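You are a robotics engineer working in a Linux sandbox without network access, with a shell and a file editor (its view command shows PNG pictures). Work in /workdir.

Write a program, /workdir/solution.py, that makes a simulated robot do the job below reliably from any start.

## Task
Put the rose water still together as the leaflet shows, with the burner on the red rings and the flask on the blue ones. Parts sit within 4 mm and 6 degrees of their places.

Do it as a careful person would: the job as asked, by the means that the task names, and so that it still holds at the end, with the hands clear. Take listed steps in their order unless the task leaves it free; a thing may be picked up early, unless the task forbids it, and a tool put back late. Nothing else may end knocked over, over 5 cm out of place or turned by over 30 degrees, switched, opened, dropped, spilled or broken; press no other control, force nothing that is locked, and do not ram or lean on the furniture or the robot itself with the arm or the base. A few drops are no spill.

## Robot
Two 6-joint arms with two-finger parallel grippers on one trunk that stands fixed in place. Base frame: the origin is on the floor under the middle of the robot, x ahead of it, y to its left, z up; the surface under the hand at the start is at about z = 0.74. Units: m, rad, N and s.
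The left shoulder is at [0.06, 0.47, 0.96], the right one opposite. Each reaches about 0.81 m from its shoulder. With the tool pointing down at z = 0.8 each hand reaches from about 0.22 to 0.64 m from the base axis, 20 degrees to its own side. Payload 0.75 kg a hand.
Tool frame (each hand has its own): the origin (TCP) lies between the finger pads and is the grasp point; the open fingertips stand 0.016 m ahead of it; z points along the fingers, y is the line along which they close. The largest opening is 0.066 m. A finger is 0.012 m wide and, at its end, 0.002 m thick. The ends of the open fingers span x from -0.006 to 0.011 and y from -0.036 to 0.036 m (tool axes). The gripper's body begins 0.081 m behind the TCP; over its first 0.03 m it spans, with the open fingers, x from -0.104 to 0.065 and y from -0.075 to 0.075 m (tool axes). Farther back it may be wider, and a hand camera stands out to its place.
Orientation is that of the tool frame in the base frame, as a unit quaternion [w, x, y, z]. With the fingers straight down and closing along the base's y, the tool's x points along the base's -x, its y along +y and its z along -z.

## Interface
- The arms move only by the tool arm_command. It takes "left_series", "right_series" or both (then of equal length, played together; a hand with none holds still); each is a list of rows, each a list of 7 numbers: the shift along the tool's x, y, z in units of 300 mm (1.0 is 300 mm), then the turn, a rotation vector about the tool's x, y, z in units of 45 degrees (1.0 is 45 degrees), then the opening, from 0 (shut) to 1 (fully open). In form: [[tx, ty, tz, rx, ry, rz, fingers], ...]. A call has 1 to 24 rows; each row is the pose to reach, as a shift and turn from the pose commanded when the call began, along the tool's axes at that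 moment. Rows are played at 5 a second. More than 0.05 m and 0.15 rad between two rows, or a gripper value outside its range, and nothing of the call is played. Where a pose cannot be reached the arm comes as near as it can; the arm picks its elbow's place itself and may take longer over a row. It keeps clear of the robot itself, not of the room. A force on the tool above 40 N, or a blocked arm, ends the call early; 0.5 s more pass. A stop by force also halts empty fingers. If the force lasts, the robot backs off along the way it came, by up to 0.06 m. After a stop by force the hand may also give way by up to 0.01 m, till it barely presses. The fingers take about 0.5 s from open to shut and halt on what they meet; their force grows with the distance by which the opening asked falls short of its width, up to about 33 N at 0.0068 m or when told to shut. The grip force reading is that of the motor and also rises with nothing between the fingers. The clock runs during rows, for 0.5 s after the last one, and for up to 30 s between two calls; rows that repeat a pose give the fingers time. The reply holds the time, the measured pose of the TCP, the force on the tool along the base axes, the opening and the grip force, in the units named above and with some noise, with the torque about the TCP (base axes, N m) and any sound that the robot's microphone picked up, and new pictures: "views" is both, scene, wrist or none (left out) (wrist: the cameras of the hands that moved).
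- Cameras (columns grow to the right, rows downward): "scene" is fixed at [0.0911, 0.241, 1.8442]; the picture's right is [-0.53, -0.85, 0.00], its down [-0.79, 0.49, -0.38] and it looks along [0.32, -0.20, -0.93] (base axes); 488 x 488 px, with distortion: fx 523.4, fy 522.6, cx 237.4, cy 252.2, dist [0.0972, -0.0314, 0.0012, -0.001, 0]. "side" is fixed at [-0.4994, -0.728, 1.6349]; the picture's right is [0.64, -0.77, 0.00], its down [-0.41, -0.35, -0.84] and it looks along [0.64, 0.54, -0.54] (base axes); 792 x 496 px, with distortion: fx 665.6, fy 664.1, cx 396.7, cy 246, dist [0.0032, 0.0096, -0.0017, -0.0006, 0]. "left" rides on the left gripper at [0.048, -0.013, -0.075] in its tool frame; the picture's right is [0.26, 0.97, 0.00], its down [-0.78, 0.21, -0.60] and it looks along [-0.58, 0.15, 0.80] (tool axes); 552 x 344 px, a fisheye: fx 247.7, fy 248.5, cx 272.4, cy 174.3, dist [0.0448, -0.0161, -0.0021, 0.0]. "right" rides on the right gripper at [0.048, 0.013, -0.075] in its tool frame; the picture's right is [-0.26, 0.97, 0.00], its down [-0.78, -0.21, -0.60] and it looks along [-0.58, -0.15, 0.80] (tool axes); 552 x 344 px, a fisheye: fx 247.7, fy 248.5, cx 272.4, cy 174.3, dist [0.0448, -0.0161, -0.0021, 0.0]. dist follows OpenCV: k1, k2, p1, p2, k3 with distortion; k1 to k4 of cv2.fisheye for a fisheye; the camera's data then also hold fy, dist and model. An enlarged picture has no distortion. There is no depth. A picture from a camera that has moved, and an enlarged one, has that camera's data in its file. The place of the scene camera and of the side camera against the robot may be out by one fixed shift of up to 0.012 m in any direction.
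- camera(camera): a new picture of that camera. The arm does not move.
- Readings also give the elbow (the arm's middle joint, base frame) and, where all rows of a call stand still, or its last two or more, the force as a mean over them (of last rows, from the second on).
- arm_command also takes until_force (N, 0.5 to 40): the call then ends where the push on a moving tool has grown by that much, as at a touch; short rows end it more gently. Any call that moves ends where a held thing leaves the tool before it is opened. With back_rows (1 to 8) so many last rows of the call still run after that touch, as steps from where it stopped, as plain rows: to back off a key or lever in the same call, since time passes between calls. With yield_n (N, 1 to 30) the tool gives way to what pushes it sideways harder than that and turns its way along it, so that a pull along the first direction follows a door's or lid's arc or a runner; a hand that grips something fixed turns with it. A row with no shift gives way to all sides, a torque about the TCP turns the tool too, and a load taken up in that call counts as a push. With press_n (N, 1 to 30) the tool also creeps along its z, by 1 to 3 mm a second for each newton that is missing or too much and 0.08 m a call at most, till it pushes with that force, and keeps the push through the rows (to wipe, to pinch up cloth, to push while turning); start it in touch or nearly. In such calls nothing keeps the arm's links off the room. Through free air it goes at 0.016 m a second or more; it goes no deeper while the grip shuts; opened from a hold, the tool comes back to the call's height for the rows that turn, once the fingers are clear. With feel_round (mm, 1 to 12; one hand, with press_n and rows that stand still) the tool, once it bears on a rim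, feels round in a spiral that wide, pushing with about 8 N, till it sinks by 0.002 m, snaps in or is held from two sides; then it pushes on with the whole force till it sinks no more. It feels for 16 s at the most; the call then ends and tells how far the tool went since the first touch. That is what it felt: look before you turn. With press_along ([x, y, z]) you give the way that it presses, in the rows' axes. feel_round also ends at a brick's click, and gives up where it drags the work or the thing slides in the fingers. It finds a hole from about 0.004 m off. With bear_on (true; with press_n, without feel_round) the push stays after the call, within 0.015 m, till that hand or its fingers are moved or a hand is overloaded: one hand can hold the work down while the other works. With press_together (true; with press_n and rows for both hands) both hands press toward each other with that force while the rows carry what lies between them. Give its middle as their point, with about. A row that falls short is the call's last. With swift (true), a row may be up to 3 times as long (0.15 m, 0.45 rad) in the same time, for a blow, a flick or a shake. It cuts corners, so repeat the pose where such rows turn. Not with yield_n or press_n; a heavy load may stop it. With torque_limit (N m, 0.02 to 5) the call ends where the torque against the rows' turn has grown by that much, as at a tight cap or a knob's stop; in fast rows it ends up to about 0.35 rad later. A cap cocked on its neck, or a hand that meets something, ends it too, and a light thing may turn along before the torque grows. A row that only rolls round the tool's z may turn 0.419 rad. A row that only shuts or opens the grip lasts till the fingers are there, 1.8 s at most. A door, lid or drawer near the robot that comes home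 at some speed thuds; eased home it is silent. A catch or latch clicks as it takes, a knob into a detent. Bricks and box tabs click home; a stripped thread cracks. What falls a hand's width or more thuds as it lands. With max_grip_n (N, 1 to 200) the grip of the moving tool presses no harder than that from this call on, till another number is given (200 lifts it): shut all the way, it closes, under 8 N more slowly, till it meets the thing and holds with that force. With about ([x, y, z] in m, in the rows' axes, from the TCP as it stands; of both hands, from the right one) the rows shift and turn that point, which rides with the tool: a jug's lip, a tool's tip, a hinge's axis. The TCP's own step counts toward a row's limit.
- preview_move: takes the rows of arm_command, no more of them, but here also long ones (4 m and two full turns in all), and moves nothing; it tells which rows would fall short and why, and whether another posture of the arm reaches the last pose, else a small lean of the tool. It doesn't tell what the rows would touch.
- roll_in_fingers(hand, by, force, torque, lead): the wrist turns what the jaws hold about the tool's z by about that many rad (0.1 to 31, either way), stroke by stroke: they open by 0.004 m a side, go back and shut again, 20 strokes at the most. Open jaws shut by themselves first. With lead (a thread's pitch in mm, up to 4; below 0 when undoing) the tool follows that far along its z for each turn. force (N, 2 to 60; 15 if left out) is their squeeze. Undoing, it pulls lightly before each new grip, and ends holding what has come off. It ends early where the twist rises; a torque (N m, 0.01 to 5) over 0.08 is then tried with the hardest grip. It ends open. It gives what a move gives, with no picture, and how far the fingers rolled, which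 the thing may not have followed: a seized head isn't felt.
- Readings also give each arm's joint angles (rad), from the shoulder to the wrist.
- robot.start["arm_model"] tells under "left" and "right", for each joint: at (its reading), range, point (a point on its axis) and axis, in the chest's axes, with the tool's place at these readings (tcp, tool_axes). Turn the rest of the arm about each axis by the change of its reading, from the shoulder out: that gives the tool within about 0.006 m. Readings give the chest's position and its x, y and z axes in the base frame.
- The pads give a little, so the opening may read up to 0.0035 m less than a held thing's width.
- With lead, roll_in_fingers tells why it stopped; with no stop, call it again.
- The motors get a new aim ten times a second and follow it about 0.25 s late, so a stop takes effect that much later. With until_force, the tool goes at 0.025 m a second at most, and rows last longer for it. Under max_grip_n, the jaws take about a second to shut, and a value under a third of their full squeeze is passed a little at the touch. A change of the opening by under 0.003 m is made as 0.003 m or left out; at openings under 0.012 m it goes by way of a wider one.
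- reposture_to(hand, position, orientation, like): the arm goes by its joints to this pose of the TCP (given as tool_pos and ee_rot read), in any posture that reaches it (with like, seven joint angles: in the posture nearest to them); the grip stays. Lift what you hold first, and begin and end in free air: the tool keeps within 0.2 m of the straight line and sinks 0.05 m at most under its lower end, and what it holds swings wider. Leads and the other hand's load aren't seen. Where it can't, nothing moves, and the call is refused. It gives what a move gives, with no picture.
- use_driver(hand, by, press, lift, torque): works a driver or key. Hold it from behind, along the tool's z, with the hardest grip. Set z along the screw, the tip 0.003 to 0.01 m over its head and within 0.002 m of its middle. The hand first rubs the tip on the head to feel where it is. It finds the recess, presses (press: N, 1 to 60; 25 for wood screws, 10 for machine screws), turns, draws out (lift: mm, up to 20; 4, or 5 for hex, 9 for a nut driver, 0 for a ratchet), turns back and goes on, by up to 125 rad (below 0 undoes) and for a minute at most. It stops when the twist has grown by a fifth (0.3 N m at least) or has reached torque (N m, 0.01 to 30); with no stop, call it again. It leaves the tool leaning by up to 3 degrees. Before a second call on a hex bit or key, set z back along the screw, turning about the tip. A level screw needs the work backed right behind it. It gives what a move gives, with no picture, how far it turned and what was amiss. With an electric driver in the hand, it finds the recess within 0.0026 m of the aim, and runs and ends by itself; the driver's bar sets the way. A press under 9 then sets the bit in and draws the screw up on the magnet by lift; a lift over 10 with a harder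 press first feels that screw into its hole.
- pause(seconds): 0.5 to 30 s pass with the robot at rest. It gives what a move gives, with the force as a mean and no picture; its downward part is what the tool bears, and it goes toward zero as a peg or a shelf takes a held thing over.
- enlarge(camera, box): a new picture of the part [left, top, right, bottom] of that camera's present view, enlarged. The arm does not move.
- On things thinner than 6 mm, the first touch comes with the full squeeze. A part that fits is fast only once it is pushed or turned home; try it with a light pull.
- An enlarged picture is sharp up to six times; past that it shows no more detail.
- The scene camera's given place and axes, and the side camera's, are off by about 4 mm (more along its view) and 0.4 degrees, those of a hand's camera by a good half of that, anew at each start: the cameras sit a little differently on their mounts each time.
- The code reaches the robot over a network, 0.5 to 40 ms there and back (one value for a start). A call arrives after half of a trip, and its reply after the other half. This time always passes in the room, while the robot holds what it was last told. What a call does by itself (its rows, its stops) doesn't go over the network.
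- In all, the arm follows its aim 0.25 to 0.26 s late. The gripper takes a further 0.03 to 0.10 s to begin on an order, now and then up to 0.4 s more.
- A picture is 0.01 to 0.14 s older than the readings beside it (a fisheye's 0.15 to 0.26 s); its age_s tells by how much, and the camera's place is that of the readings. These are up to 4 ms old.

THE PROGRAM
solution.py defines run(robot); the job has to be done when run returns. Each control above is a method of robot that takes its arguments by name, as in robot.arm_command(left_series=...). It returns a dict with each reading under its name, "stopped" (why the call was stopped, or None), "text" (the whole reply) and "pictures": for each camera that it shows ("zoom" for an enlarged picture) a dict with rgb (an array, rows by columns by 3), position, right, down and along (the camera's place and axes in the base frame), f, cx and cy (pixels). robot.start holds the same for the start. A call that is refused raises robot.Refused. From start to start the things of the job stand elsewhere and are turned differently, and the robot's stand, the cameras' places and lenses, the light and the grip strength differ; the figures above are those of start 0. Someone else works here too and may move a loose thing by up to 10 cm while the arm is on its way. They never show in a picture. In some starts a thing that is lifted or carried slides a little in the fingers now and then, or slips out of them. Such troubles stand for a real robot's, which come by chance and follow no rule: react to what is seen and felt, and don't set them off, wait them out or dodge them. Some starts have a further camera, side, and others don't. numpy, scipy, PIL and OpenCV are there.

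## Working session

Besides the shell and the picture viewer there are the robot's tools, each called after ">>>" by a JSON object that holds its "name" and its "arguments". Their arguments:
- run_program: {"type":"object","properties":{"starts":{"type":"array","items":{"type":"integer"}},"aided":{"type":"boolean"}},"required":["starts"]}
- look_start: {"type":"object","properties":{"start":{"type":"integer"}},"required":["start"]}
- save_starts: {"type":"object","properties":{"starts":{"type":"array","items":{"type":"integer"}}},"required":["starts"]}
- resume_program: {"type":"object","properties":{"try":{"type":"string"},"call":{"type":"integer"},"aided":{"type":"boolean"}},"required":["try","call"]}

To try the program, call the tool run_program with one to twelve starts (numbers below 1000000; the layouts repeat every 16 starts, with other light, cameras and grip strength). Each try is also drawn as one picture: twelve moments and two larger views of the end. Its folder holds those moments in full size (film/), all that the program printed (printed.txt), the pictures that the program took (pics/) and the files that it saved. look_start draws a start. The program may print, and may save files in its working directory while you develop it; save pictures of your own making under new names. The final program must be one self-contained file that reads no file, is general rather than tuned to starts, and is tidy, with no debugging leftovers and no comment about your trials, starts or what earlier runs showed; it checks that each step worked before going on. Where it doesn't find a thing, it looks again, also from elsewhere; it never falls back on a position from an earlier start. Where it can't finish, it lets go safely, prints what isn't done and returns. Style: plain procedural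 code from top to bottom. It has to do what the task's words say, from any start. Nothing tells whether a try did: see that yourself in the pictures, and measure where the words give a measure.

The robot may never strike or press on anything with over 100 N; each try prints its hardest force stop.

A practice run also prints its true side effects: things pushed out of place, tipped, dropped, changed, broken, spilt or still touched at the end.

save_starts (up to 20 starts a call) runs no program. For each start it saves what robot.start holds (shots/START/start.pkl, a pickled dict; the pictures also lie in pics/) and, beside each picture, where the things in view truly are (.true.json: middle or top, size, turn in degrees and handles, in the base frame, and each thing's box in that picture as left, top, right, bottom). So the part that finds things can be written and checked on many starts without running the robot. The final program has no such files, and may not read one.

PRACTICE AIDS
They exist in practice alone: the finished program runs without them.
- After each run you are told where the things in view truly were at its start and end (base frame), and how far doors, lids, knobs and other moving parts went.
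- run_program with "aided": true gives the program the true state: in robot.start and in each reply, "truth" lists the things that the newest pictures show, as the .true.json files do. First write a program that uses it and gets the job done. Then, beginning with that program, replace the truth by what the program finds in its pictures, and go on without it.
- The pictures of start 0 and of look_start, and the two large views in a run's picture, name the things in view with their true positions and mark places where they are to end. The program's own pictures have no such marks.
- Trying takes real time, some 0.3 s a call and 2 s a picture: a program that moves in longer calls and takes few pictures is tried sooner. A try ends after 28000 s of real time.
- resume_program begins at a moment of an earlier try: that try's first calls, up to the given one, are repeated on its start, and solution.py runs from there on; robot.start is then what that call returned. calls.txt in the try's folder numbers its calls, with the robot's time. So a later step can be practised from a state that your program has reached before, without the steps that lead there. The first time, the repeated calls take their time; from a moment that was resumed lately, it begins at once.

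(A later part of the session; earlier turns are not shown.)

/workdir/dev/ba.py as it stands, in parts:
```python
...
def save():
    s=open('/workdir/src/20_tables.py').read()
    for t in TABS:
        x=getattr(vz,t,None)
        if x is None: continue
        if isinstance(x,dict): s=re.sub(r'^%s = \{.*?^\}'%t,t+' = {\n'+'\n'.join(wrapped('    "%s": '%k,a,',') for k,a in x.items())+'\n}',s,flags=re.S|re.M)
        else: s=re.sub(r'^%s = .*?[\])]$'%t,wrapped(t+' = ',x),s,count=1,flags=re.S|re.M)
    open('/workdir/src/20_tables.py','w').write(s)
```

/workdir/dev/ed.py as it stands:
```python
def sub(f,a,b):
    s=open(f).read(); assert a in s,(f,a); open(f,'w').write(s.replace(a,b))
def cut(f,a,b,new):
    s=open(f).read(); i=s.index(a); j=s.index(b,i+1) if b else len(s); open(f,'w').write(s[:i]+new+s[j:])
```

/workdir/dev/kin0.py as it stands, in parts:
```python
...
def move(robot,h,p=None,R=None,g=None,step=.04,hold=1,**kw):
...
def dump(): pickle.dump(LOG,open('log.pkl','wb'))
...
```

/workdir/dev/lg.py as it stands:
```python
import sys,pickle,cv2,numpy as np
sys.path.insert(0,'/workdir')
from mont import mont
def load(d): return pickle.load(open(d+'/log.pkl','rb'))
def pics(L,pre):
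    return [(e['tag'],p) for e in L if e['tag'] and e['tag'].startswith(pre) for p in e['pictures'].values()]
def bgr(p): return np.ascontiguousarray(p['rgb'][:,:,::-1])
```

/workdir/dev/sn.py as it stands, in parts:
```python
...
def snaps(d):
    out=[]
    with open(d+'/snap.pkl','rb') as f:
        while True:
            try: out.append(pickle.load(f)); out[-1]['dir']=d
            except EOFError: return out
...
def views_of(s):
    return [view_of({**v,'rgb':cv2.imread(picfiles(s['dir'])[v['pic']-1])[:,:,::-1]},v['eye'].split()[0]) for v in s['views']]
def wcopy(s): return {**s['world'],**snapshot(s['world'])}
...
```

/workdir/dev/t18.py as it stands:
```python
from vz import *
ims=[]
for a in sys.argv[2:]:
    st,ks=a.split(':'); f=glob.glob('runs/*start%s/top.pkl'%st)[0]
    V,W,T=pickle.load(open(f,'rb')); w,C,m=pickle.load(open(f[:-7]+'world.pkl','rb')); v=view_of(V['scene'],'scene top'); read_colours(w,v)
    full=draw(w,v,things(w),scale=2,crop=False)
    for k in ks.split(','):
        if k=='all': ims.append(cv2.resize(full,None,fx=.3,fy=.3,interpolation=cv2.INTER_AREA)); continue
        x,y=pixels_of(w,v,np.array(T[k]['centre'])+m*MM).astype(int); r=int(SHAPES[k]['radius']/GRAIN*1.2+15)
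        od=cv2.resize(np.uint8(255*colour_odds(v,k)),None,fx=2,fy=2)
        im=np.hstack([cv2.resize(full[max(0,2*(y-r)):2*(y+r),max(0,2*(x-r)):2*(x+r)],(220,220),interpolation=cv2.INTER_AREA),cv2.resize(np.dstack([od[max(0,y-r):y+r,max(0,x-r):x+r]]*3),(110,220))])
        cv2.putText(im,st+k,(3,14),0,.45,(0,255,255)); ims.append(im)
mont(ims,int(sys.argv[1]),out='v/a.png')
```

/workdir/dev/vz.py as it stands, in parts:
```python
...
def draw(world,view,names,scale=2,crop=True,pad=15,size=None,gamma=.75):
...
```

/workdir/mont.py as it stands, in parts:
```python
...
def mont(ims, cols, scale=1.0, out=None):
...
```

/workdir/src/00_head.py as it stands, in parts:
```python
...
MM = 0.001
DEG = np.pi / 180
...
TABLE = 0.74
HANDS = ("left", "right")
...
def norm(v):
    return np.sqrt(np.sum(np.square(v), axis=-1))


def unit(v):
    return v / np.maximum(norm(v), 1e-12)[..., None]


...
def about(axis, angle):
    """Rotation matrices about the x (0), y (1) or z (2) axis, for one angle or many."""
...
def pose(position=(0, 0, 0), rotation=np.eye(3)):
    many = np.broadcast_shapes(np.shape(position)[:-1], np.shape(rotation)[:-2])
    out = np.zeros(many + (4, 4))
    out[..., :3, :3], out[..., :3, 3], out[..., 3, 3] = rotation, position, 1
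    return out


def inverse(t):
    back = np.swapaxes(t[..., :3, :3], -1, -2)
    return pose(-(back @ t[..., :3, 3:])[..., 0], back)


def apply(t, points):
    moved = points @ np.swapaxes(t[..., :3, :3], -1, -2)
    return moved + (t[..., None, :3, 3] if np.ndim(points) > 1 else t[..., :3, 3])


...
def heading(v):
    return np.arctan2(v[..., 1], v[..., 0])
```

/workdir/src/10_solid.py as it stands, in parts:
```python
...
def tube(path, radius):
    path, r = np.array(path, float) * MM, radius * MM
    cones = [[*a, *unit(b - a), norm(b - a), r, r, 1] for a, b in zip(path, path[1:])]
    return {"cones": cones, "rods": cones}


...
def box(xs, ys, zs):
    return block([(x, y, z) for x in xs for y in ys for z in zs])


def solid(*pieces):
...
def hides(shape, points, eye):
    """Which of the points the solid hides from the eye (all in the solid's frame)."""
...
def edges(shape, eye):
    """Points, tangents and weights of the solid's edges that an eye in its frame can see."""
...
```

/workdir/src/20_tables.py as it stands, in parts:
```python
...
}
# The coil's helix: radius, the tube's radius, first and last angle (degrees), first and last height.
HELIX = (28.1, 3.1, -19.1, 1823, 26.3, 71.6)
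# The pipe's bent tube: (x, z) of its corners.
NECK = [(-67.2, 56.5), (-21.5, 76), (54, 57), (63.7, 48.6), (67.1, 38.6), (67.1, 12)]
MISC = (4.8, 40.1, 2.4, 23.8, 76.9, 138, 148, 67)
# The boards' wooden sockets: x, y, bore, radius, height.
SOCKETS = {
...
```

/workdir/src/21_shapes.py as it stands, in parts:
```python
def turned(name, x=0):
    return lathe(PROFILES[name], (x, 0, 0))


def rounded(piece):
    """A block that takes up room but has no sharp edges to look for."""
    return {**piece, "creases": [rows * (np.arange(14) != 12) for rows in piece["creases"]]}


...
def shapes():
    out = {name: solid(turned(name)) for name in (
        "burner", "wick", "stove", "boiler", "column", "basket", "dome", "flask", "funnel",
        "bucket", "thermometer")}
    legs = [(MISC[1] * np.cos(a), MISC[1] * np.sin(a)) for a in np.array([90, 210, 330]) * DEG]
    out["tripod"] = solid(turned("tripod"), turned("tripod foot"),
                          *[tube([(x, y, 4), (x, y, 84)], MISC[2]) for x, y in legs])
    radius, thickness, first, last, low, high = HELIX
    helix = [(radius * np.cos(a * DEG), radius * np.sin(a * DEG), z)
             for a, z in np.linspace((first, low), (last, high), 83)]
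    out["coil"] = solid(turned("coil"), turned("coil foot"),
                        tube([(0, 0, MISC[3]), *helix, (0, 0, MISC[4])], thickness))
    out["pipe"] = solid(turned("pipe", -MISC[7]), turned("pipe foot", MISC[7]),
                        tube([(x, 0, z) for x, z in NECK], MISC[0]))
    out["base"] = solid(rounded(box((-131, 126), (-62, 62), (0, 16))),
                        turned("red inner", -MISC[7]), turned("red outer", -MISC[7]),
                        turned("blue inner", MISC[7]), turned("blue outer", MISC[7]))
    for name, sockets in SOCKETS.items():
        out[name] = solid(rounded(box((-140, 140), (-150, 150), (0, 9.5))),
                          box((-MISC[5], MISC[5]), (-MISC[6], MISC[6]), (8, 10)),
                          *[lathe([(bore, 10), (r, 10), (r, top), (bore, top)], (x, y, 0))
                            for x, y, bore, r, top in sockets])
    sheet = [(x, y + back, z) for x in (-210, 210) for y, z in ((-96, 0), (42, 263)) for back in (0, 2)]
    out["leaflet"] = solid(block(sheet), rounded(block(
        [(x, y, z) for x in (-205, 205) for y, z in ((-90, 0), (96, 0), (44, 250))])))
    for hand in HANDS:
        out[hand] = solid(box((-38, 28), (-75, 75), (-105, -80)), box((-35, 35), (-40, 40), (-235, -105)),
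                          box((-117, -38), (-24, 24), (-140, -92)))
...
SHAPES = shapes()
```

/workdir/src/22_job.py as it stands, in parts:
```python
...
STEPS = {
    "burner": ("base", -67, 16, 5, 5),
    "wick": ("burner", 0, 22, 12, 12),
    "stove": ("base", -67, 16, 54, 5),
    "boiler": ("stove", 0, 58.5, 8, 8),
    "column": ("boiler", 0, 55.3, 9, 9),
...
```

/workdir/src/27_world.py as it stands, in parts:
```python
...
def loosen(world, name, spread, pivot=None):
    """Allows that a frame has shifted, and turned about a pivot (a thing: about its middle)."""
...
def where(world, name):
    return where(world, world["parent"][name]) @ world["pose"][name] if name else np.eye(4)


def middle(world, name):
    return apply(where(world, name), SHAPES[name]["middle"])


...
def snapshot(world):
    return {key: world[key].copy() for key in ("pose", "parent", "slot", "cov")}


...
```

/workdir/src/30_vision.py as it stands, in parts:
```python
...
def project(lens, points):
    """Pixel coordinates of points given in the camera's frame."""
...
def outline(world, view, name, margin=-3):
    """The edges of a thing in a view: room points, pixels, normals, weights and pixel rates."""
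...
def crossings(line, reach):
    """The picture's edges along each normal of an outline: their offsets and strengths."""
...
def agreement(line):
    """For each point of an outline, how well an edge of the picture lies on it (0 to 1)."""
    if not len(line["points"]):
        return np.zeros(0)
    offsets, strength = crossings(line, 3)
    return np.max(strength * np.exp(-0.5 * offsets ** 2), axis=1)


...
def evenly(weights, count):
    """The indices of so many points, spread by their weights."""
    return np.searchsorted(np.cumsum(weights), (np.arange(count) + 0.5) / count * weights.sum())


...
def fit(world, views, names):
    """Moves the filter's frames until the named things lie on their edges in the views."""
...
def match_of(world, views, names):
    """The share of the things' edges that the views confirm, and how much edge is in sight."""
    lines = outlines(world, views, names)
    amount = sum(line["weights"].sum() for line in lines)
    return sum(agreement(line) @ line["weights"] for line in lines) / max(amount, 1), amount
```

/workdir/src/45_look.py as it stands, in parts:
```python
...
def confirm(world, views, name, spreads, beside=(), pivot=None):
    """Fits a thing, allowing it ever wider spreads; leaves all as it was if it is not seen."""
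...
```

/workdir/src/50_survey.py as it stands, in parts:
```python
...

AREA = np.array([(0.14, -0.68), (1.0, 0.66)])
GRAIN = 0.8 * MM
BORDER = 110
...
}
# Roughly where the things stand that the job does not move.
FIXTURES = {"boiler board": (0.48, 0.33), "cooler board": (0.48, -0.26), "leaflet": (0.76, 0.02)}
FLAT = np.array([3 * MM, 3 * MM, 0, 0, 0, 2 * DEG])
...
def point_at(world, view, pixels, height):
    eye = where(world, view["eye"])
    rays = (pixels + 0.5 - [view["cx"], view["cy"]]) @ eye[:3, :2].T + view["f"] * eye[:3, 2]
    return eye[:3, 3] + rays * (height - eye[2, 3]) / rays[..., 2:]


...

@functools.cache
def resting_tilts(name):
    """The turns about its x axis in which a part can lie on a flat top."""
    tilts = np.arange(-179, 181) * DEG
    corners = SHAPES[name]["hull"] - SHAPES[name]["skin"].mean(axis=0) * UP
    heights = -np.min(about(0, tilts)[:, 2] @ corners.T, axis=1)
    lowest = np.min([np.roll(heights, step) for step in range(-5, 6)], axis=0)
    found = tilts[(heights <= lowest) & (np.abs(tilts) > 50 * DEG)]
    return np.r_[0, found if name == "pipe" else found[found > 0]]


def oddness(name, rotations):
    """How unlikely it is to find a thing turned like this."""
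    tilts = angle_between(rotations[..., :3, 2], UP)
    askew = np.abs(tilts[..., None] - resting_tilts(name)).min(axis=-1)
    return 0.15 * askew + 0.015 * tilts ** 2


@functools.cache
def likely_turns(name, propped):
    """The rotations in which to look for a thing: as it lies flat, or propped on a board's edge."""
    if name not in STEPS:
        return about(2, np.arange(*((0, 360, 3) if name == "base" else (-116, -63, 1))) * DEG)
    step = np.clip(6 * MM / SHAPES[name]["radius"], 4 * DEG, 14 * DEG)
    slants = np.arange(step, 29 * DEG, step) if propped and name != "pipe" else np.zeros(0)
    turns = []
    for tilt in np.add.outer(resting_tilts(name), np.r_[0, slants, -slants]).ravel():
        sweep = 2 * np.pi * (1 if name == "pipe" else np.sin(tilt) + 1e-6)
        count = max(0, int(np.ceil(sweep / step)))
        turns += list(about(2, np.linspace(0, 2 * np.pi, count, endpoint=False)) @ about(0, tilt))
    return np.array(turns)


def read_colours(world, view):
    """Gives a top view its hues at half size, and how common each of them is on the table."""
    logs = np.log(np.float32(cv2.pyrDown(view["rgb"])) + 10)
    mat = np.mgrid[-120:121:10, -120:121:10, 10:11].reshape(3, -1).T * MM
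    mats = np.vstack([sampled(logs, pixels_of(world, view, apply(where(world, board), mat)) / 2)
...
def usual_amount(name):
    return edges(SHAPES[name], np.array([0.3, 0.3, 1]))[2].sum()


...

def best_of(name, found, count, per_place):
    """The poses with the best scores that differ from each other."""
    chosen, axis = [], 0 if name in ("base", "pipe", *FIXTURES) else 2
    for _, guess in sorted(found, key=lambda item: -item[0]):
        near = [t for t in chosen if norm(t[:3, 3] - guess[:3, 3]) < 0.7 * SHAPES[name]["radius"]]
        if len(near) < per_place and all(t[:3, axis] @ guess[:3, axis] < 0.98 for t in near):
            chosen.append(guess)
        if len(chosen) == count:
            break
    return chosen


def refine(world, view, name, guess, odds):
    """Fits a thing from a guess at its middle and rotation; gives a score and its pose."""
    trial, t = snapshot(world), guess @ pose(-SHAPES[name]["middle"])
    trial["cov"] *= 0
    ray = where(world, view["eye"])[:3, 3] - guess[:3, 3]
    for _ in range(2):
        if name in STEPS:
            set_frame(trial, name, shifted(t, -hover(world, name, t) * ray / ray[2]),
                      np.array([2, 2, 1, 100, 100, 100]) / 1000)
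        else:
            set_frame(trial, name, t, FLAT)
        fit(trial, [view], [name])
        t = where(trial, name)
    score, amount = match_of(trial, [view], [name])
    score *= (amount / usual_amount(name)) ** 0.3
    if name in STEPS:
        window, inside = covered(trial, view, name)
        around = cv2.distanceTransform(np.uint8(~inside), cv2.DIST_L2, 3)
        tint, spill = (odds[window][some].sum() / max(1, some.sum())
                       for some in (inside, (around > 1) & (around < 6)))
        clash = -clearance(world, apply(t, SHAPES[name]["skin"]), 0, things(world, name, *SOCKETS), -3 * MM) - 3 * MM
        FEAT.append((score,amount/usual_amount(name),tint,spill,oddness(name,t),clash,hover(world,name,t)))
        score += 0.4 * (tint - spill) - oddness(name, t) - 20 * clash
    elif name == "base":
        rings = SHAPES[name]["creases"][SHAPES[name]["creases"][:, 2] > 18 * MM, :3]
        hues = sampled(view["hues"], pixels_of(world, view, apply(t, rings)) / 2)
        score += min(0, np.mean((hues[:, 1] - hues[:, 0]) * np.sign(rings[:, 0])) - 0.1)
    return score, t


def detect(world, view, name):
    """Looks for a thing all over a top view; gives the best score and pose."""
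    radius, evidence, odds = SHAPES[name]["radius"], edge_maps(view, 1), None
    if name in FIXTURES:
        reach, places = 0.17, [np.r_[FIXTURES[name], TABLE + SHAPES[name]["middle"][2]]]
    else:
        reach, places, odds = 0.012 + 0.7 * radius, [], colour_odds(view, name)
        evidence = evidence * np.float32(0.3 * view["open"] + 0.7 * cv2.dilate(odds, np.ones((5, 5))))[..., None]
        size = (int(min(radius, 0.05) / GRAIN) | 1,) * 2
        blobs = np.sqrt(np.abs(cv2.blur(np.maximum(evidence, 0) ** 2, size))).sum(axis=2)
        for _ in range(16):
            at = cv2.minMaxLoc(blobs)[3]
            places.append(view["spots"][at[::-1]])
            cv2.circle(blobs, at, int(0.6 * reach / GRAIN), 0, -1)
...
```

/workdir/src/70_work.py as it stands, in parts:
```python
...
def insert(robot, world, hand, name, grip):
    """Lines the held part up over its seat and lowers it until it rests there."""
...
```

View /workdir/v/a.png

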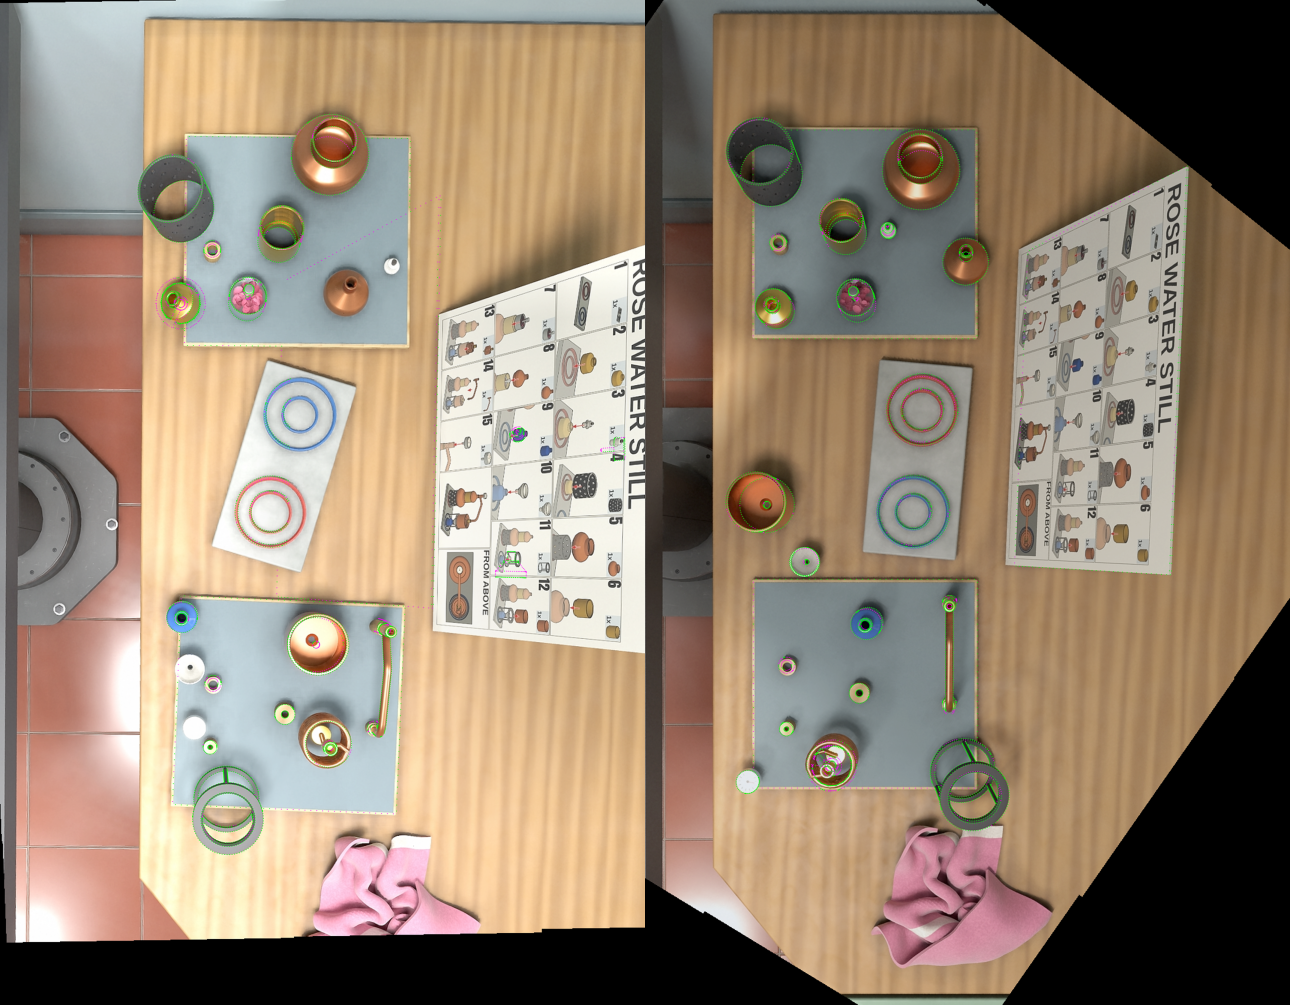

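```bash
cd /workdir && cat > /tmp/e.py <<'E'
import sys; sys.path.insert(0,'dev')
from ed import *
f='src/50_survey.py'
cut(f,'@functools.cache\ndef usual_amount','def best_of','''@functools.cache
def sketch(name, eye):
    """A hundred short strokes along a thing's edges as seen from an eye, and the amount of edge."""
    points, tangents, weights = edges(SHAPES[name], np.array(eye))
    i = evenly(weights, 100)
    return np.vstack([points[i], points[i] + MM * tangents[i]]), weights.sum()


def richness(name, amount):
    """A match counts for more, the more of a thing's edges it takes in."""
    return (amount / sketch(name, (0.3, 0.3, 1))[1]) ** 0.3


def scan(world, view, name, evidence, pixel, reach, rotations):
    """Slides a thing's outlines over the evidence round a pixel; the best score and pose of each."""
    shape, eye = SHAPES[name], where(world, view["eye"])
    half, found = int(reach / GRAIN / 2), []
    windows = np.lib.stride_tricks.sliding_window_view(evidence, (2 * half + 1,) * 2, axis=(1, 2))
    to_eye = eye[:3, 3] - point_at(world, view, pixel, TABLE)
    if name in STEPS and name != "pipe":
        rotations = rotations @ about(2, heading(to_eye @ rotations))
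    heights = TABLE + 5 * MM * (name in STEPS) - np.min(
        rotations[:, 2] @ (shape["hull"] - shape["middle"]).T, axis=1, keepdims=True)
    seen_as = inverse(eye) @ pose(point_at(world, view, pixel, heights), rotations) @ pose(-shape["middle"])
    for rotation, t in zip(rotations, seen_as):
        strokes, amount = sketch(name, tuple(np.round(to_eye @ rotation * 20) / 20))
        here, ahead = project(view, apply(t, strokes)).reshape(2, -1, 2)
        slopes = np.round(heading(ahead - here) * 8 / np.pi + 4).astype(int) % 8
        corners = np.round(here / 2).astype(int) + BORDER - half
        scores = windows[(slopes, *np.clip(corners, 0, np.subtract(windows.shape[1:3], 1)).T)].mean(axis=0)
        found.append((2 * scores.max() * richness(name, amount), *divmod(scores.argmax(), len(scores))))
    found = np.array(found)
    places = point_at(world, view, pixel + 2 * (found[:, 1:] - half), heights)
    return zip(found[:, 0] - oddness(name, rotations), pose(places, rotations))


''')
sub(f,'score *= (amount / usual_amount(name)) ** 0.3','score *= richness(name, amount)')
sub(f,'amount/usual_amount(name)','amount')
sub(f,'''# Roughly where the things stand that the job does not move.
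FIXTURES = {"boiler board": (0.48, 0.33), "cooler board": (0.48, -0.26), "leaflet": (0.76, 0.02)}''','''# The things that the job does not move: round where, from the one before, to look for each.
FIXTURES = {"boiler board": (None, 0.48, 0.33, 0.17), "cooler board": ("boiler board", 0, -0.6, 0.12),
            "leaflet": ("boiler board", 0.3, -0.3, 0.11)}''')
sub(f,'''        reach, places = 0.17, [np.r_[FIXTURES[name], TABLE + SHAPES[name]["middle"][2]]]
''','''        before, *way, reach = FIXTURES[name]
        places = [np.r_[where(world, before)[:2, 3] + way, TABLE + SHAPES[name]["middle"][2]]]
''')
sub(f,'(0.14, -0.68), (1.0, 0.66)','(0.15, -0.66), (1.1, 0.64)')
E
python /tmp/e.py; python dev/t15.py; grep -n "coil" runs/019_start14/log.txt | cut -c1-150
```

```text
99/ edge 0.280 off [-2. 12.  0.] t38
100 edge 0.236 off [ 2. 14.  0.] | thermometer 1.08 e[1. 0. 1.] tilt 12/0 y-163 t36
101 edge 0.246 off [11.  7.  0.] | thermometer 0.83 e[-1.  0.  1.] tilt 11/0 y-56 t35
103 edge 0.225 off [-10. -13.   0.] | boiler 0.69 e[-2. -6.  6.] tilt 4/0 y128 | coil 0.57 e[  1.   0. -12.] tilt 2/0 y26 | thermometer 1.08 e[-0.  2.  1.] tilt 8/0 y109 t38
105 edge 0.233 off [-1. 10.  0.] t39
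106 edge 0.326 off [-5. -2.  0.] | funnel 0.71 e[0. 1. 0.] tilt 13/0 y-149 t36
108 edge 0.287 off [ 8. -9.  0.] | tripod 0.98 e[-2.  1. -0.] tilt 0/0 y8 t36
109 edge 0.329 off [-4. -2.  0.] | bucket 0.65 e[-0. -3.  4.] tilt 8/0 y70 | coil 0.48 e[ 0. -9. -0.] tilt 13/0 y75 | thermometer 0.92 e[-3. -1.  1.] tilt 10/0 y-168 t34
14/ edge 0.242 off [10. -7.  0.] | pipe 0.87 e[-1. -3. -7.] tilt 2/0 y-0 | thermometer 0.91 e[-3. -2.  1.] tilt 14/0 y-110 t31
96/ edge 0.230 off [-4.  9.  0.] | pipe 0.92 e[ -1.  -3. -11.] tilt 4/0 y-0 | thermometer 0.82 e[-3. -2. -8.] tilt 19/0 y22 t31
97/ edge 0.231 off [-3. -3.  0.] | coil 0.78 e[-1.  2. -0.] tilt 7/0 y-110 | thermometer 0.90 e[2. 1. 1.] tilt 10/0 y-14 t34
98/ edge 0.247 off [13. -8.  0.] t32
boiler board 0.48/0.57 (2nd 0.34, gap 0.14); cooler board 0.44/0.52 (2nd 0.25, gap 0.31); leaflet 0.35/0.45 (2nd 0.26, gap 0.09); base 0.50/0.63 (2nd 0.00, gap 0.50); stove 0.80/0.99 (2nd 0.93, gap 0.13); tripod 0.86/0.98 (2nd 0.71, gap 0.26); boiler 0.69/0.81 (2nd 0.54, gap 0.15); bucket 0.65/0.77 (2nd 0.48, gap 0.22); dome 0.91/0.99 (2nd 0.77, gap 0.15); pipe 0.63/0.82 (2nd 0.70, gap 0.13); coil 0.48/0.68 (2nd 0.68, gap 0.01); column 0.81/0.89 (2nd 0.63, gap 0.30); burner 0.85/0.91 (2nd 0.78, gap 0.14); basket 0.76/0.83 (2nd 0.60, gap 0.26); flask 0.80/0.90 (2nd 0.83, gap 0.17); funnel 0.69/0.82 (2nd 0.68, gap 0.03); thermometer 0.82/0.94 (2nd 0.71, gap 0.14); wick 0.81/0.92 (2nd 0.72, gap 0.26); 13:19 p17   see coil s0.54/517 d [ 0.1 -0.   0.8] [-1.3  0.3  0.2] hands 0.0 0.0 
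283:350 p156 GRASP coil right tilt 38 w 0.016 q [ 0.2  0.4  1.8  0.8  0.9 -1.9]
285:354 p158   see coil r0.58/430 d [-0.  -1.2  1.6] [ 2.5 -0.3  1. ] hands 0.0 0.1 
288:356 p159   see coil r0.59/450 d [-0.1 -0.3 -0. ] [-0.2 -0.1 -0.1] hands 0.0 0.3 
293:361 p160   see coil r0.62/443 d [ 0.3 -0.4  0.5] [-0.1  0.1  0.3] hands 0.0 0.4 
294:364 p162   see coil l0.52/417 r0.61/443 d [-0.1 -0.1  0.4] [-0.1  0.1  0.2] hands 0.8 1.6 off [ 0.1 -0.7 88.9] 0.4
302:370 p164   see coil l0.55/258 r0.49/367 d [-0.1 -0.   0.2] [0.2 0.2 0.2] hands 0.1 0.8 off [ 0.1 -1.3 21.2] 0.4
307:375 p166   see coil l0.47/120 r0.45/301 d [0.3 0.  0.1] [-0.2  0.9 -0. ] hands 0.1 0.2 off [0.2 0.6 1.1] 0.6
309:380 p168   see coil l0.51/131 r0.43/298 d [-0.8 -0.2 -0.1] [ 0.1 -0.  -0.9] hands 0.1 0.6 off [-0.5  0.5  1. ] 0.6
310:380 p168 DONE coil [-1.1 -0.3  2.9] 0.6 {'centre': [0.386, 0.103, 0.884], 'tilt': 0, 'foot_top_z': [0.833, 0.935]} real 665 cpu 45
```

```bash
cd /workdir
cat > dev/t20.py <<'E'
from sn import *
S=snaps('runs/019_start14'); ims=[]
for n in (19,354,364):
    s=[s for s in S if s['kind']=='confirm' and s['n']<=n][-1]; w=wcopy(s); V=views_of(s); confirm(w,V,s['name'],s['spreads'],s['beside'],s['pivot'])
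    for v in V: ims.append(draw(w,v,['coil'],size=520,pad=6)); print(match_of(w,[v],['coil']))
mont(ims[:3],3,out='v/a.png')
E
python dev/t20.py
```

```text
(np.float64(0.5396826737717428), np.float64(518.5739395849247))
(np.float64(0.5627801014819137), np.float64(431.915305008472))
(np.float64(0.48347751254988564), np.float64(418.71470653910194))
(np.float64(0.6079746337889574), np.float64(443.66023077321813))
```

View /workdir/v/a.png

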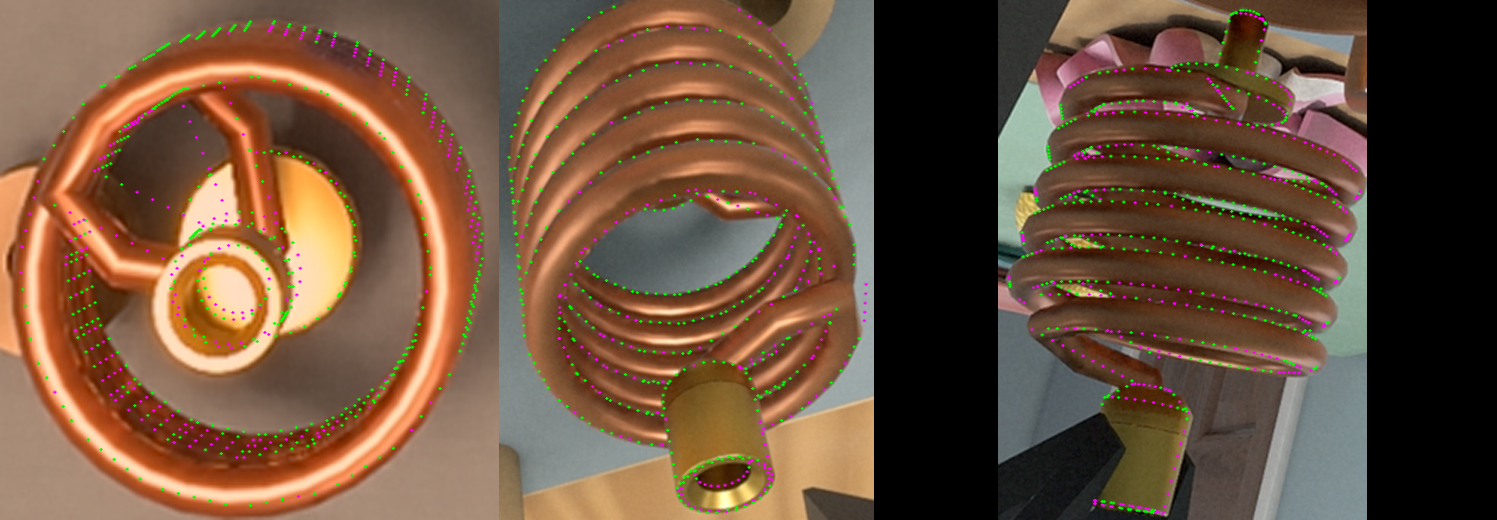

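```bash
cd /workdir && cat > dev/t20.py <<'E'
from sn import *
S=snaps('runs/019_start14'); ims=[]
for n in (19,354):
    s=[s for s in S if s['kind']=='confirm' and s['n']<=n][-1]; w=wcopy(s); V=views_of(s); confirm(w,V,s['name'],s['spreads'],s['beside'],s['pivot'])
    v=V[0]; t=where(w,'coil'); eye=apply(inverse(t),where(w,v['eye'])[:3,3]); P,_,W=edges(SHAPES['coil'],eye)
    print(eye,np.histogram(P[:,2]*1e3,np.arange(0,111,10))[0], np.histogram(apply(inverse(t),outline(w,v,'coil')['points'])[:,2]*1e3,np.arange(0,111,10))[0])
    v['rgb']=v['rgb']//3
    ims.append(draw(w,v,['coil'],size=600,pad=6))
mont(ims[:3],3,out='v/a.png')
E
python dev/t20.py
```

```text
[ 0.01 -0.09  1.12] [  0  17  70  86  87  90 155  43  31  31  59] [  0  17  70  86  87  90 155  43  31  31  59]
[-0.02  0.1   0.17] [  0   0  47  82  77  75 123  48  20  22  59] [  0   0  39  82  77  75 123  48  20  22  59]
```

View /workdir/v/a.png

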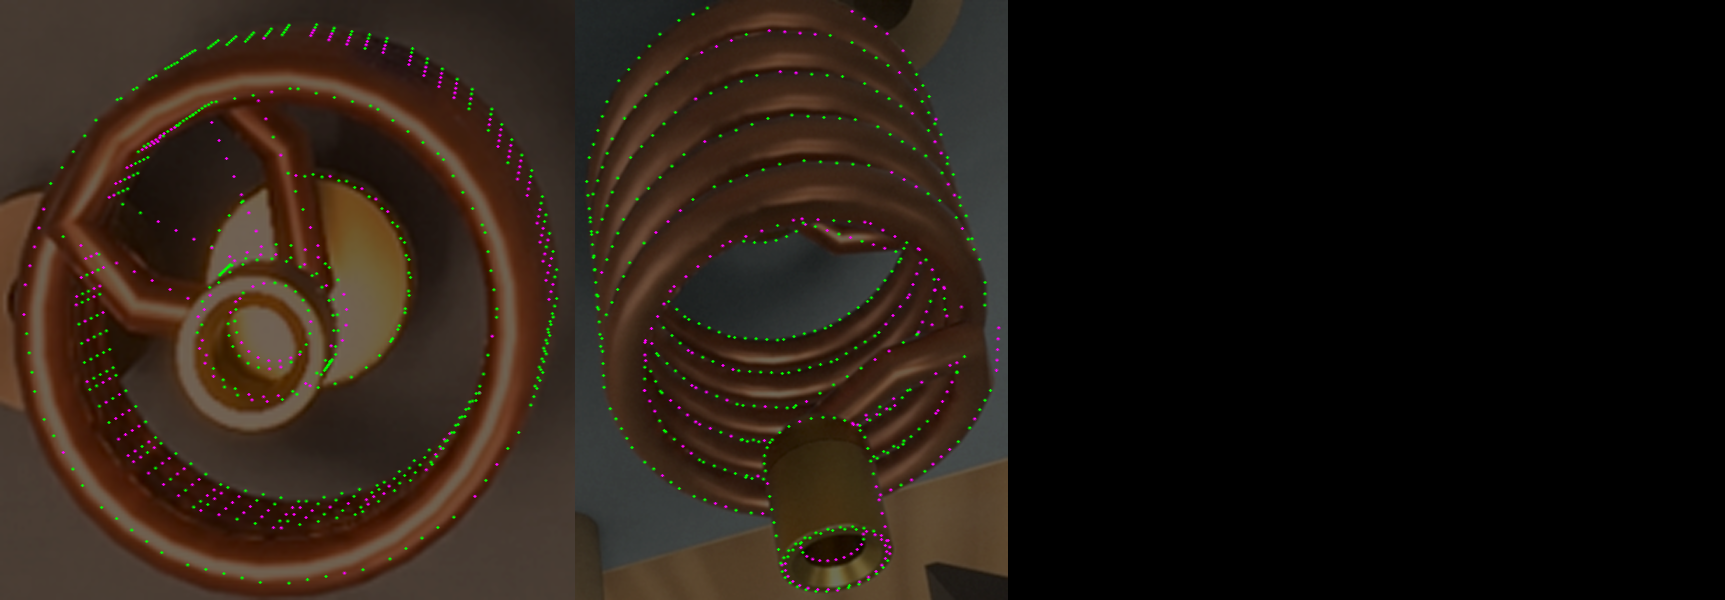

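```bash
cd /workdir && cat > dev/t21.py <<'E'
from sn import *
D={}
for d in ('runs/019_start14','runs/015_start11'):
    for s in snaps(d):
        if s['kind']!='confirm' or s['name'] not in STEPS or s['n']<30: continue
        w=wcopy(s); V=views_of(s)
        if not confirm(w,V,s['name'],s['spreads'],s['beside'],s['pivot']): continue
        for v in V:
            k=s['name']; l=outline(w,v,k); b=inverse(where(w,k)); e=apply(b,where(w,v['eye'])[:3,3]); P=apply(b,l['points'])
            if len(P)<5: continue
            T=np.linalg.pinv(l['rates'])@l['normals'][...,None]; N=unit(T[...,0])@b[:3,:3].T*.001
            inner=hides(SHAPES[k],2*(P+N)-e,e)&hides(SHAPES[k],2*(P-N)-e,e)
            a=agreement(l); D.setdefault(k,[]).append([a[inner]@l['weights'][inner],l['weights'][inner].sum(),a[~inner]@l['weights'][~inner],l['weights'][~inner].sum()])
            if k=='coil': v.pop('maps',0); D.setdefault('V',[]).append((snapshot(w),v))
pickle.dump(D.pop('V'),open('/tmp/coil.pkl','wb'))
for k,x in D.items(): x=np.sum(x,0); print(k,'inner %.2f outer %.2f share inner %.2f'%(x[0]/x[1],x[2]/x[3],x[1]/(x[1]+x[3])))
E
python dev/t21.py
```

```text
burner inner 0.56 outer 0.71 share inner 0.34
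wick inner 0.52 outer 0.75 share inner 0.42
stove inner 0.57 outer 0.75 share inner 0.27
boiler inner 0.60 outer 0.71 share inner 0.45
column inner 0.66 outer 0.71 share inner 0.34
basket inner 0.60 outer 0.63 share inner 0.41
dome inner 0.73 outer 0.80 share inner 0.25
flask inner 0.54 outer 0.60 share inner 0.30
funnel inner 0.68 outer 0.64 share inner 0.39
tripod inner 0.71 outer 0.82 share inner 0.19
bucket inner 0.66 outer 0.73 share inner 0.41
coil inner 0.51 outer 0.56 share inner 0.58
pipe inner 0.66 outer 0.75 share inner 0.12
thermometer inner 0.72 outer 0.66 share inner 0.11
```

```bash
cd /workdir && cat > dev/t22.py <<'E'
from vz import *
import vz
D=pickle.load(open('/tmp/coil.pkl','rb')); print(len(D))
for w,v in D:
    for k in list(w['pose']):
        if k in SHAPES and k!='coil' and not k.startswith(HANDS) and norm(middle(w,k)-middle(w,'coil'))>.12: del w['pose'][k]
def make(p,n):
    R,th,a0,a1,z0,z1,r0,b0,y0,r1,b1,y1,e0,e1=p
    P=[(0,0,e0),(r0,a0+b0,y0),*np.linspace((R,a0,z0),(R,a1,z1),n),(r1,a1+b1,y1),(0,0,e1)]
    SHAPES['coil']=solid(turned('coil'),turned('coil foot'),tube([(r*np.cos(a*DEG),r*np.sin(a*DEG),z) for r,a,z in P],th))
def score(p,n,sg=1.5):
    make(p,n); s=0
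    for w,v in D:
        l=outline(w,v,'coil'); o,st=crossings(l,5); s+=(np.max(st*np.exp(-.5*(o/sg)**2),1)-.35)@l['weights']
    return s/len(D)
def refit():
    for w,v in D:
        w['cov']=w['cov']*0; loosen(w,'coil',(.0005,.0005,.0005,.01,.01,.06) if w['parent']['coil'] is None else (.0005,.04)); fit(w,[v],['coil']); v.pop('maps',0)
    print('match %.3f'%np.mean([match_of(w,[v],['coil'])[0] for w,v in D]),flush=True)
n=int(sys.argv[1])
p=np.array([28.1,3.1,-14,1817,26.3,71.6,16,-10,25,16,10,74,23.8,76.9]); st=np.array([.3,.15,4,4,.4,.4,2,5,1,2,5,1,1.5,1.5])
make(p,n); refit()
for it in range(5):
    b=score(p,n)
    for i in range(len(p)):
        for sg in (1,-1):
            while True:
                q=p.copy(); q[i]+=sg*st[i]; s=score(q,n)
                if s>b: b,p=s,q
                else: break
    make(p,n); refit(); st=st*.75
print(n,b,p)
mont([draw(w,v,['coil'],size=430,pad=6) for w,v in D[::len(D)//4][:4]],4,out='v/c%d.png'%n)
E
(python dev/t22.py 81 > /tmp/o1 & python dev/t22.py 161 > /tmp/o2; wait); cat /tmp/o1 /tmp/o2 | tr '\n' ' '
```

```text
20 match 0.531 match 0.540 match 0.543 match 0.546 match 0.546 match 0.552 81 111.191890763852 [  28.1     3.15  -14.   1817.     25.95   71.6    16.63  -10.     21.93   17.13   10.     74.     23.33   78.87] 20 match 0.525 match 0.555 match 0.562 match 0.568 match 0.578 match 0.581 161 117.93960033318449 [  27.8     3.16  -14.   1817.     26.     71.6    16.    -10.     22.83   19.5    11.58   75.     22.96   77.53] 
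```

View /workdir/v/c161.png

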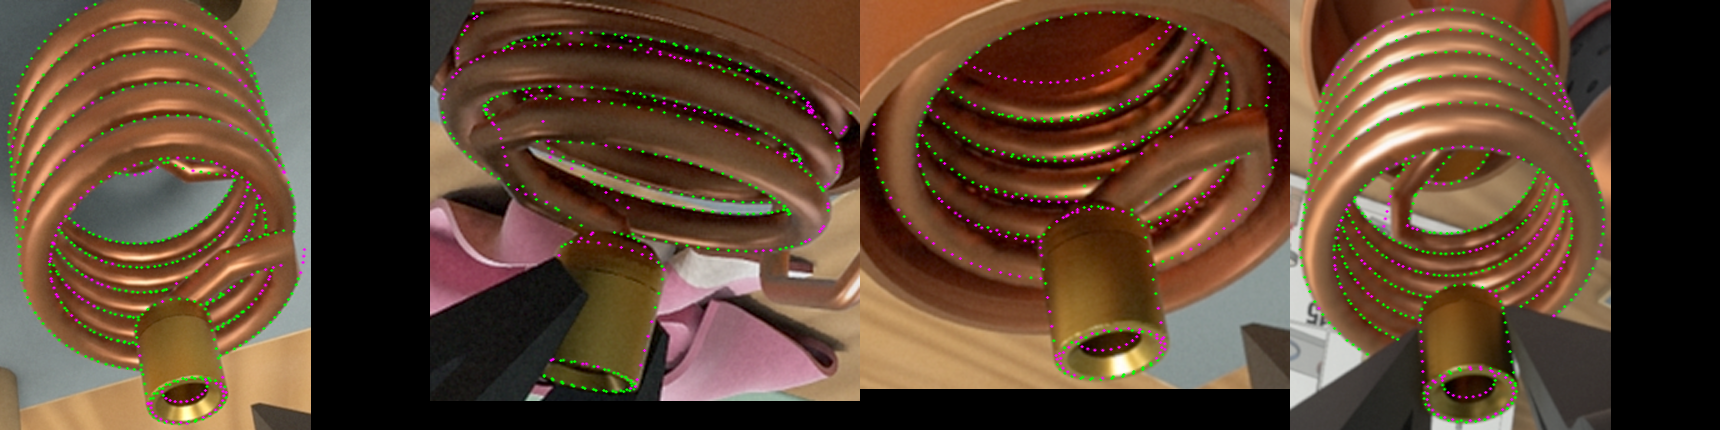

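```bash
cd /workdir && sed -i 's/    P=\[(0,0,e0)/    z0,z1=z0+(a0+14)*(z1-z0)\/1831,z1+(a1-1817)*(z1-z0)\/1831\n    P=[(0,0,e0)/; s/(r0,a0+b0,y0)/(r0,b0,y0)/; s/(r1,a1+b1,y1)/(r1,b1,y1)/; s/^p=np.array(\[.*\]); st/p=np.array([27.8,3.15,float(sys.argv[2]),1800,26,71.6,16,float(sys.argv[2])-12,23.5,17,12,74.5,23,77.5]); st/' dev/t22.py; (python dev/t22.py 121 0 > /tmp/o1 & python dev/t22.py 122 -25 > /tmp/o2; wait); cat /tmp/o1 /tmp/o2 | tr '\n' ' '; python -c "
import cv2,numpy as np
a,b=[cv2.imread('v/c%d.png'%n) for n in (121,122)]; w=min(a.shape[1],b.shape[1]); cv2.imwrite('v/a.png',cv2.resize(np.vstack([a[:,:w],b[:,:w]]),None,fx=.8,fy=.8,interpolation=cv2.INTER_AREA))"
```

```text
20 match 0.552 match 0.562 match 0.567 match 0.569 match 0.572 match 0.572 121 114.39505770965988 [  27.8     3.15    1.27 1800.     26.     71.6    16.    -12.     23.82   17.     12.     73.     22.79   77.99] 20 match 0.549 match 0.560 match 0.562 match 0.566 match 0.566 match 0.572 122 114.89692131984923 [  27.8     3.2   -23.73 1796.06   26.     71.6    17.27  -37.     23.39   15.63   27.62   74.5    25.53   79.63] 
```

View /workdir/v/a.png

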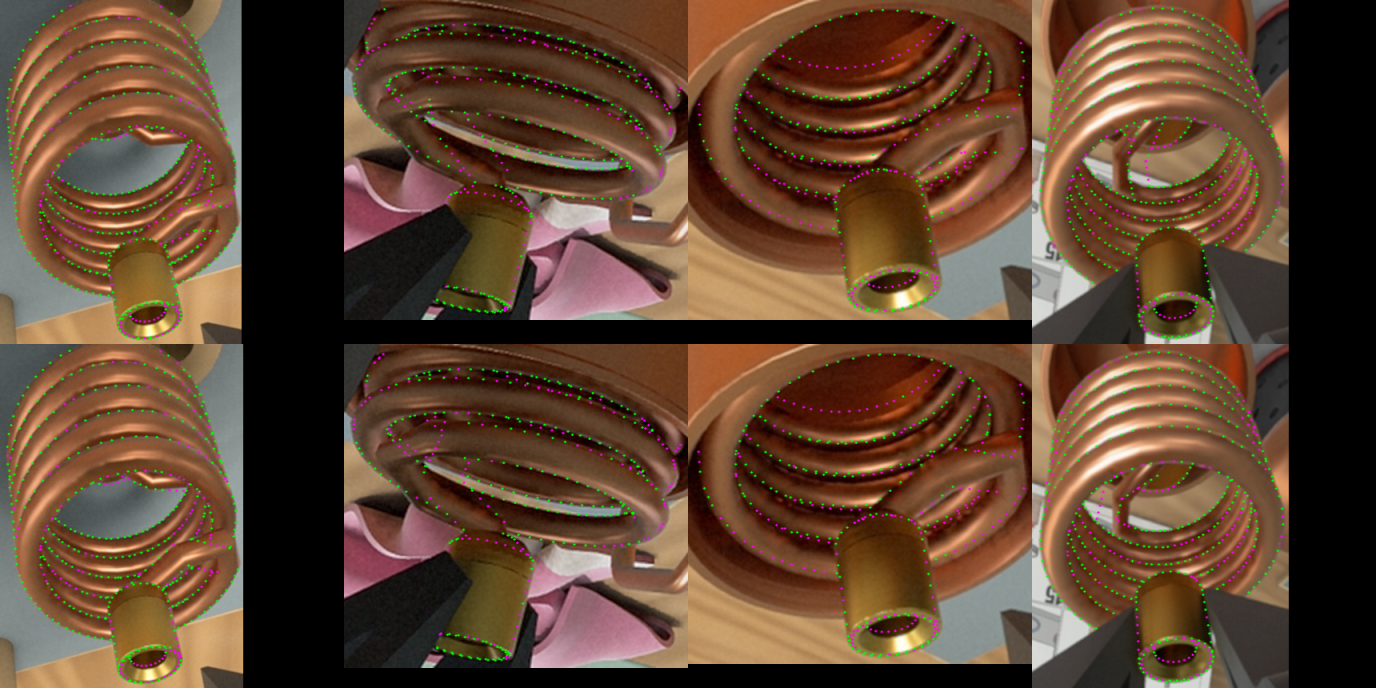

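```bash
cd /workdir && cat > /tmp/e.py <<'E'
import sys; sys.path.insert(0,'dev')
from ed import *
f='src/20_tables.py'
cut(f,"# The coil's helix","# The pipe's bent",'''# The coil's tube: (radius, angle in degrees, height) of its corners.
WINDING = [(0, 0, 23), (16, -28, 23.8), *np.linspace((27.9, 0, 26.3), (27.9, 1800, 71.2), 101),
           (16, 28, 74.3), (0, 0, 78.8)]
''')
sub(f,'MISC = (4.8, 40.1, 2.4, 23.8, 76.9, 138, 148, 67)\n','# Where the red and the blue rings lie along the base.\nRED, BLUE = -67, 67\n')
f='src/21_shapes.py'
cut(f,'    legs = [','    for name, sockets','''    legs = about(2, np.array([90, 210, 330]) * DEG)[:, :2, 0] * 40.1
    out["tripod"] = solid(turned("tripod"), turned("tripod foot"),
                          *[tube([(x, y, 4), (x, y, 84)], 2.4) for x, y in legs])
    winding = [(r * np.cos(a * DEG), r * np.sin(a * DEG), z) for r, a, z in WINDING]
    out["coil"] = solid(turned("coil"), turned("coil foot"), tube(winding, 3.15))
    out["pipe"] = solid(turned("pipe", RED), turned("pipe foot", BLUE),
                        tube([(x, 0, z) for x, z in NECK], 4.8))
    out["base"] = solid(rounded(box((-131, 126), (-62, 62), (0, 16))),
                        turned("red inner", RED), turned("red outer", RED),
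                        turned("blue inner", BLUE), turned("blue outer", BLUE))
''')
sub(f,'box((-MISC[5], MISC[5]), (-MISC[6], MISC[6]), (8, 10))','box((-138, 138), (-148, 148), (8, 10))')
s=open('src/22_job.py').read().replace(', -67,',', RED,').replace(', 67,',', BLUE,').replace('"pipe": ("dome", BLUE','"pipe": ("dome", -RED'); open('src/22_job.py','w').write(s)
sub('src/30_vision.py','''    offsets, strength = crossings(line, 3)
    return np.max(strength * np.exp(-0.5 * offsets ** 2), axis=1)''','''    offsets, strength = crossings(line, 3)
    slack = np.hypot(0.95, 0.17 * MM * norm(line["rates"][:, :1]))
    return np.max(strength * np.exp(-0.5 * (offsets / slack) ** 2), axis=1)''')
E
python /tmp/e.py; python dev/t15.py | cut -c1-700
```

```text
99/ edge 0.280 off [-2. 12.  0.] t49
100 edge 0.236 off [ 2. 14.  0.] | coil 0.55 e[ 1. -7.  0.] tilt 12/0 y51 | thermometer 1.07 e[1. 0. 1.] tilt 12/0 y-163 t45
101 edge 0.246 off [11.  7.  0.] | tripod 0.89 e[-1.  0.  0.] tilt 1/0 y8 | thermometer 0.83 e[-1.  0.  1.] tilt 11/0 y-56 t48
103 edge 0.225 off [-10. -16.   0.] | boiler 0.69 e[-2. -4.  6.] tilt 4/0 y128 | coil 0.54 e[ 1.  0. -1.] tilt 10/0 y-51 | thermometer 1.07 e[-0.  4.  1.] tilt 8/0 y109 t49
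105 edge 0.233 off [-1. 10.  0.] t46
106 edge 0.326 off [-5. -2.  0.] | funnel 0.71 e[0. 1. 0.] tilt 13/0 y-149 t50
108 edge 0.287 off [ 8. -9.  0.] | tripod 0.97 e[-2.  1. -0.] tilt 0/0 y8 t37
109 edge 0.329 off [-4. -2.  0.] | bucket 0.65 e[ 0. -3.  4.] tilt 8/0 y70 | coil 0.70 e[-5.  2. -1.] tilt 10/0 y-104 | thermometer 0.92 e[-3. -1.  1.] tilt 10/0 y-168 t43
14/ edge 0.242 off [10. -7.  0.] | pipe 0.87 e[-1. -3. -7.] tilt 2/0 y-0 | thermometer 0.90 e[-3. -2.  1.] tilt 14/0 y-110 t36
96/ edge 0.230 off [-4.  9.  0.] | pipe 0.92 e[ -0.  -3. -11.] tilt 4/0 y-0 | coil 0.52 e[-1. -4. -1.] tilt 16/0 y-88 | thermometer 0.82 e[-3. -2. -8.] tilt 19/0 y22 t35
97/ edge 0.231 off [-3. -3.  0.] | coil 0.79 e[-2.  1. -0.] tilt 7/0 y-5 | thermometer 0.90 e[2. 1. 1.] tilt 10/0 y-14 t36
98/ edge 0.247 off [13. -8.  0.] t34
boiler board 0.46/0.57 (2nd 0.33, gap 0.14); cooler board 0.43/0.51 (2nd 0.25, gap 0.30); leaflet 0.34/0.45 (2nd 0.25, gap 0.09); base 0.49/0.62 (2nd 0.00, gap 0.49); stove 0.79/0.99 (2nd 0.93, gap 0.13); tripod 0.86/0.97 (2nd 0.70, gap 0.26); boiler 0.69/0.80 (2nd 0.54, gap 0.15); bucket 0.65/0.77 (2nd 0.47, gap 0.22); dome 0.90/0.98 (2nd 0.77, gap 0.15); pipe 0.62/0.82 (2nd 0.70, gap 0.13); coil 0.52/0.68 (2nd 0.68, gap 0.01); column 0.80/0.88 (2nd 0.63, gap 0.30); burner 0.84/0.90 (2nd 0.77, gap 0.14); basket 0.75/0.82 (2nd 0.60, gap 0.25); flask 0.80/0.90 (2nd 0.83, gap 0.17); funnel 0.68/0.82 (2nd 0.68, gap 0.03); thermometer 0.82/0.93 (2nd 0.70, gap 0.14); wick 0.81/0.91 (2nd 0.72, gap
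```

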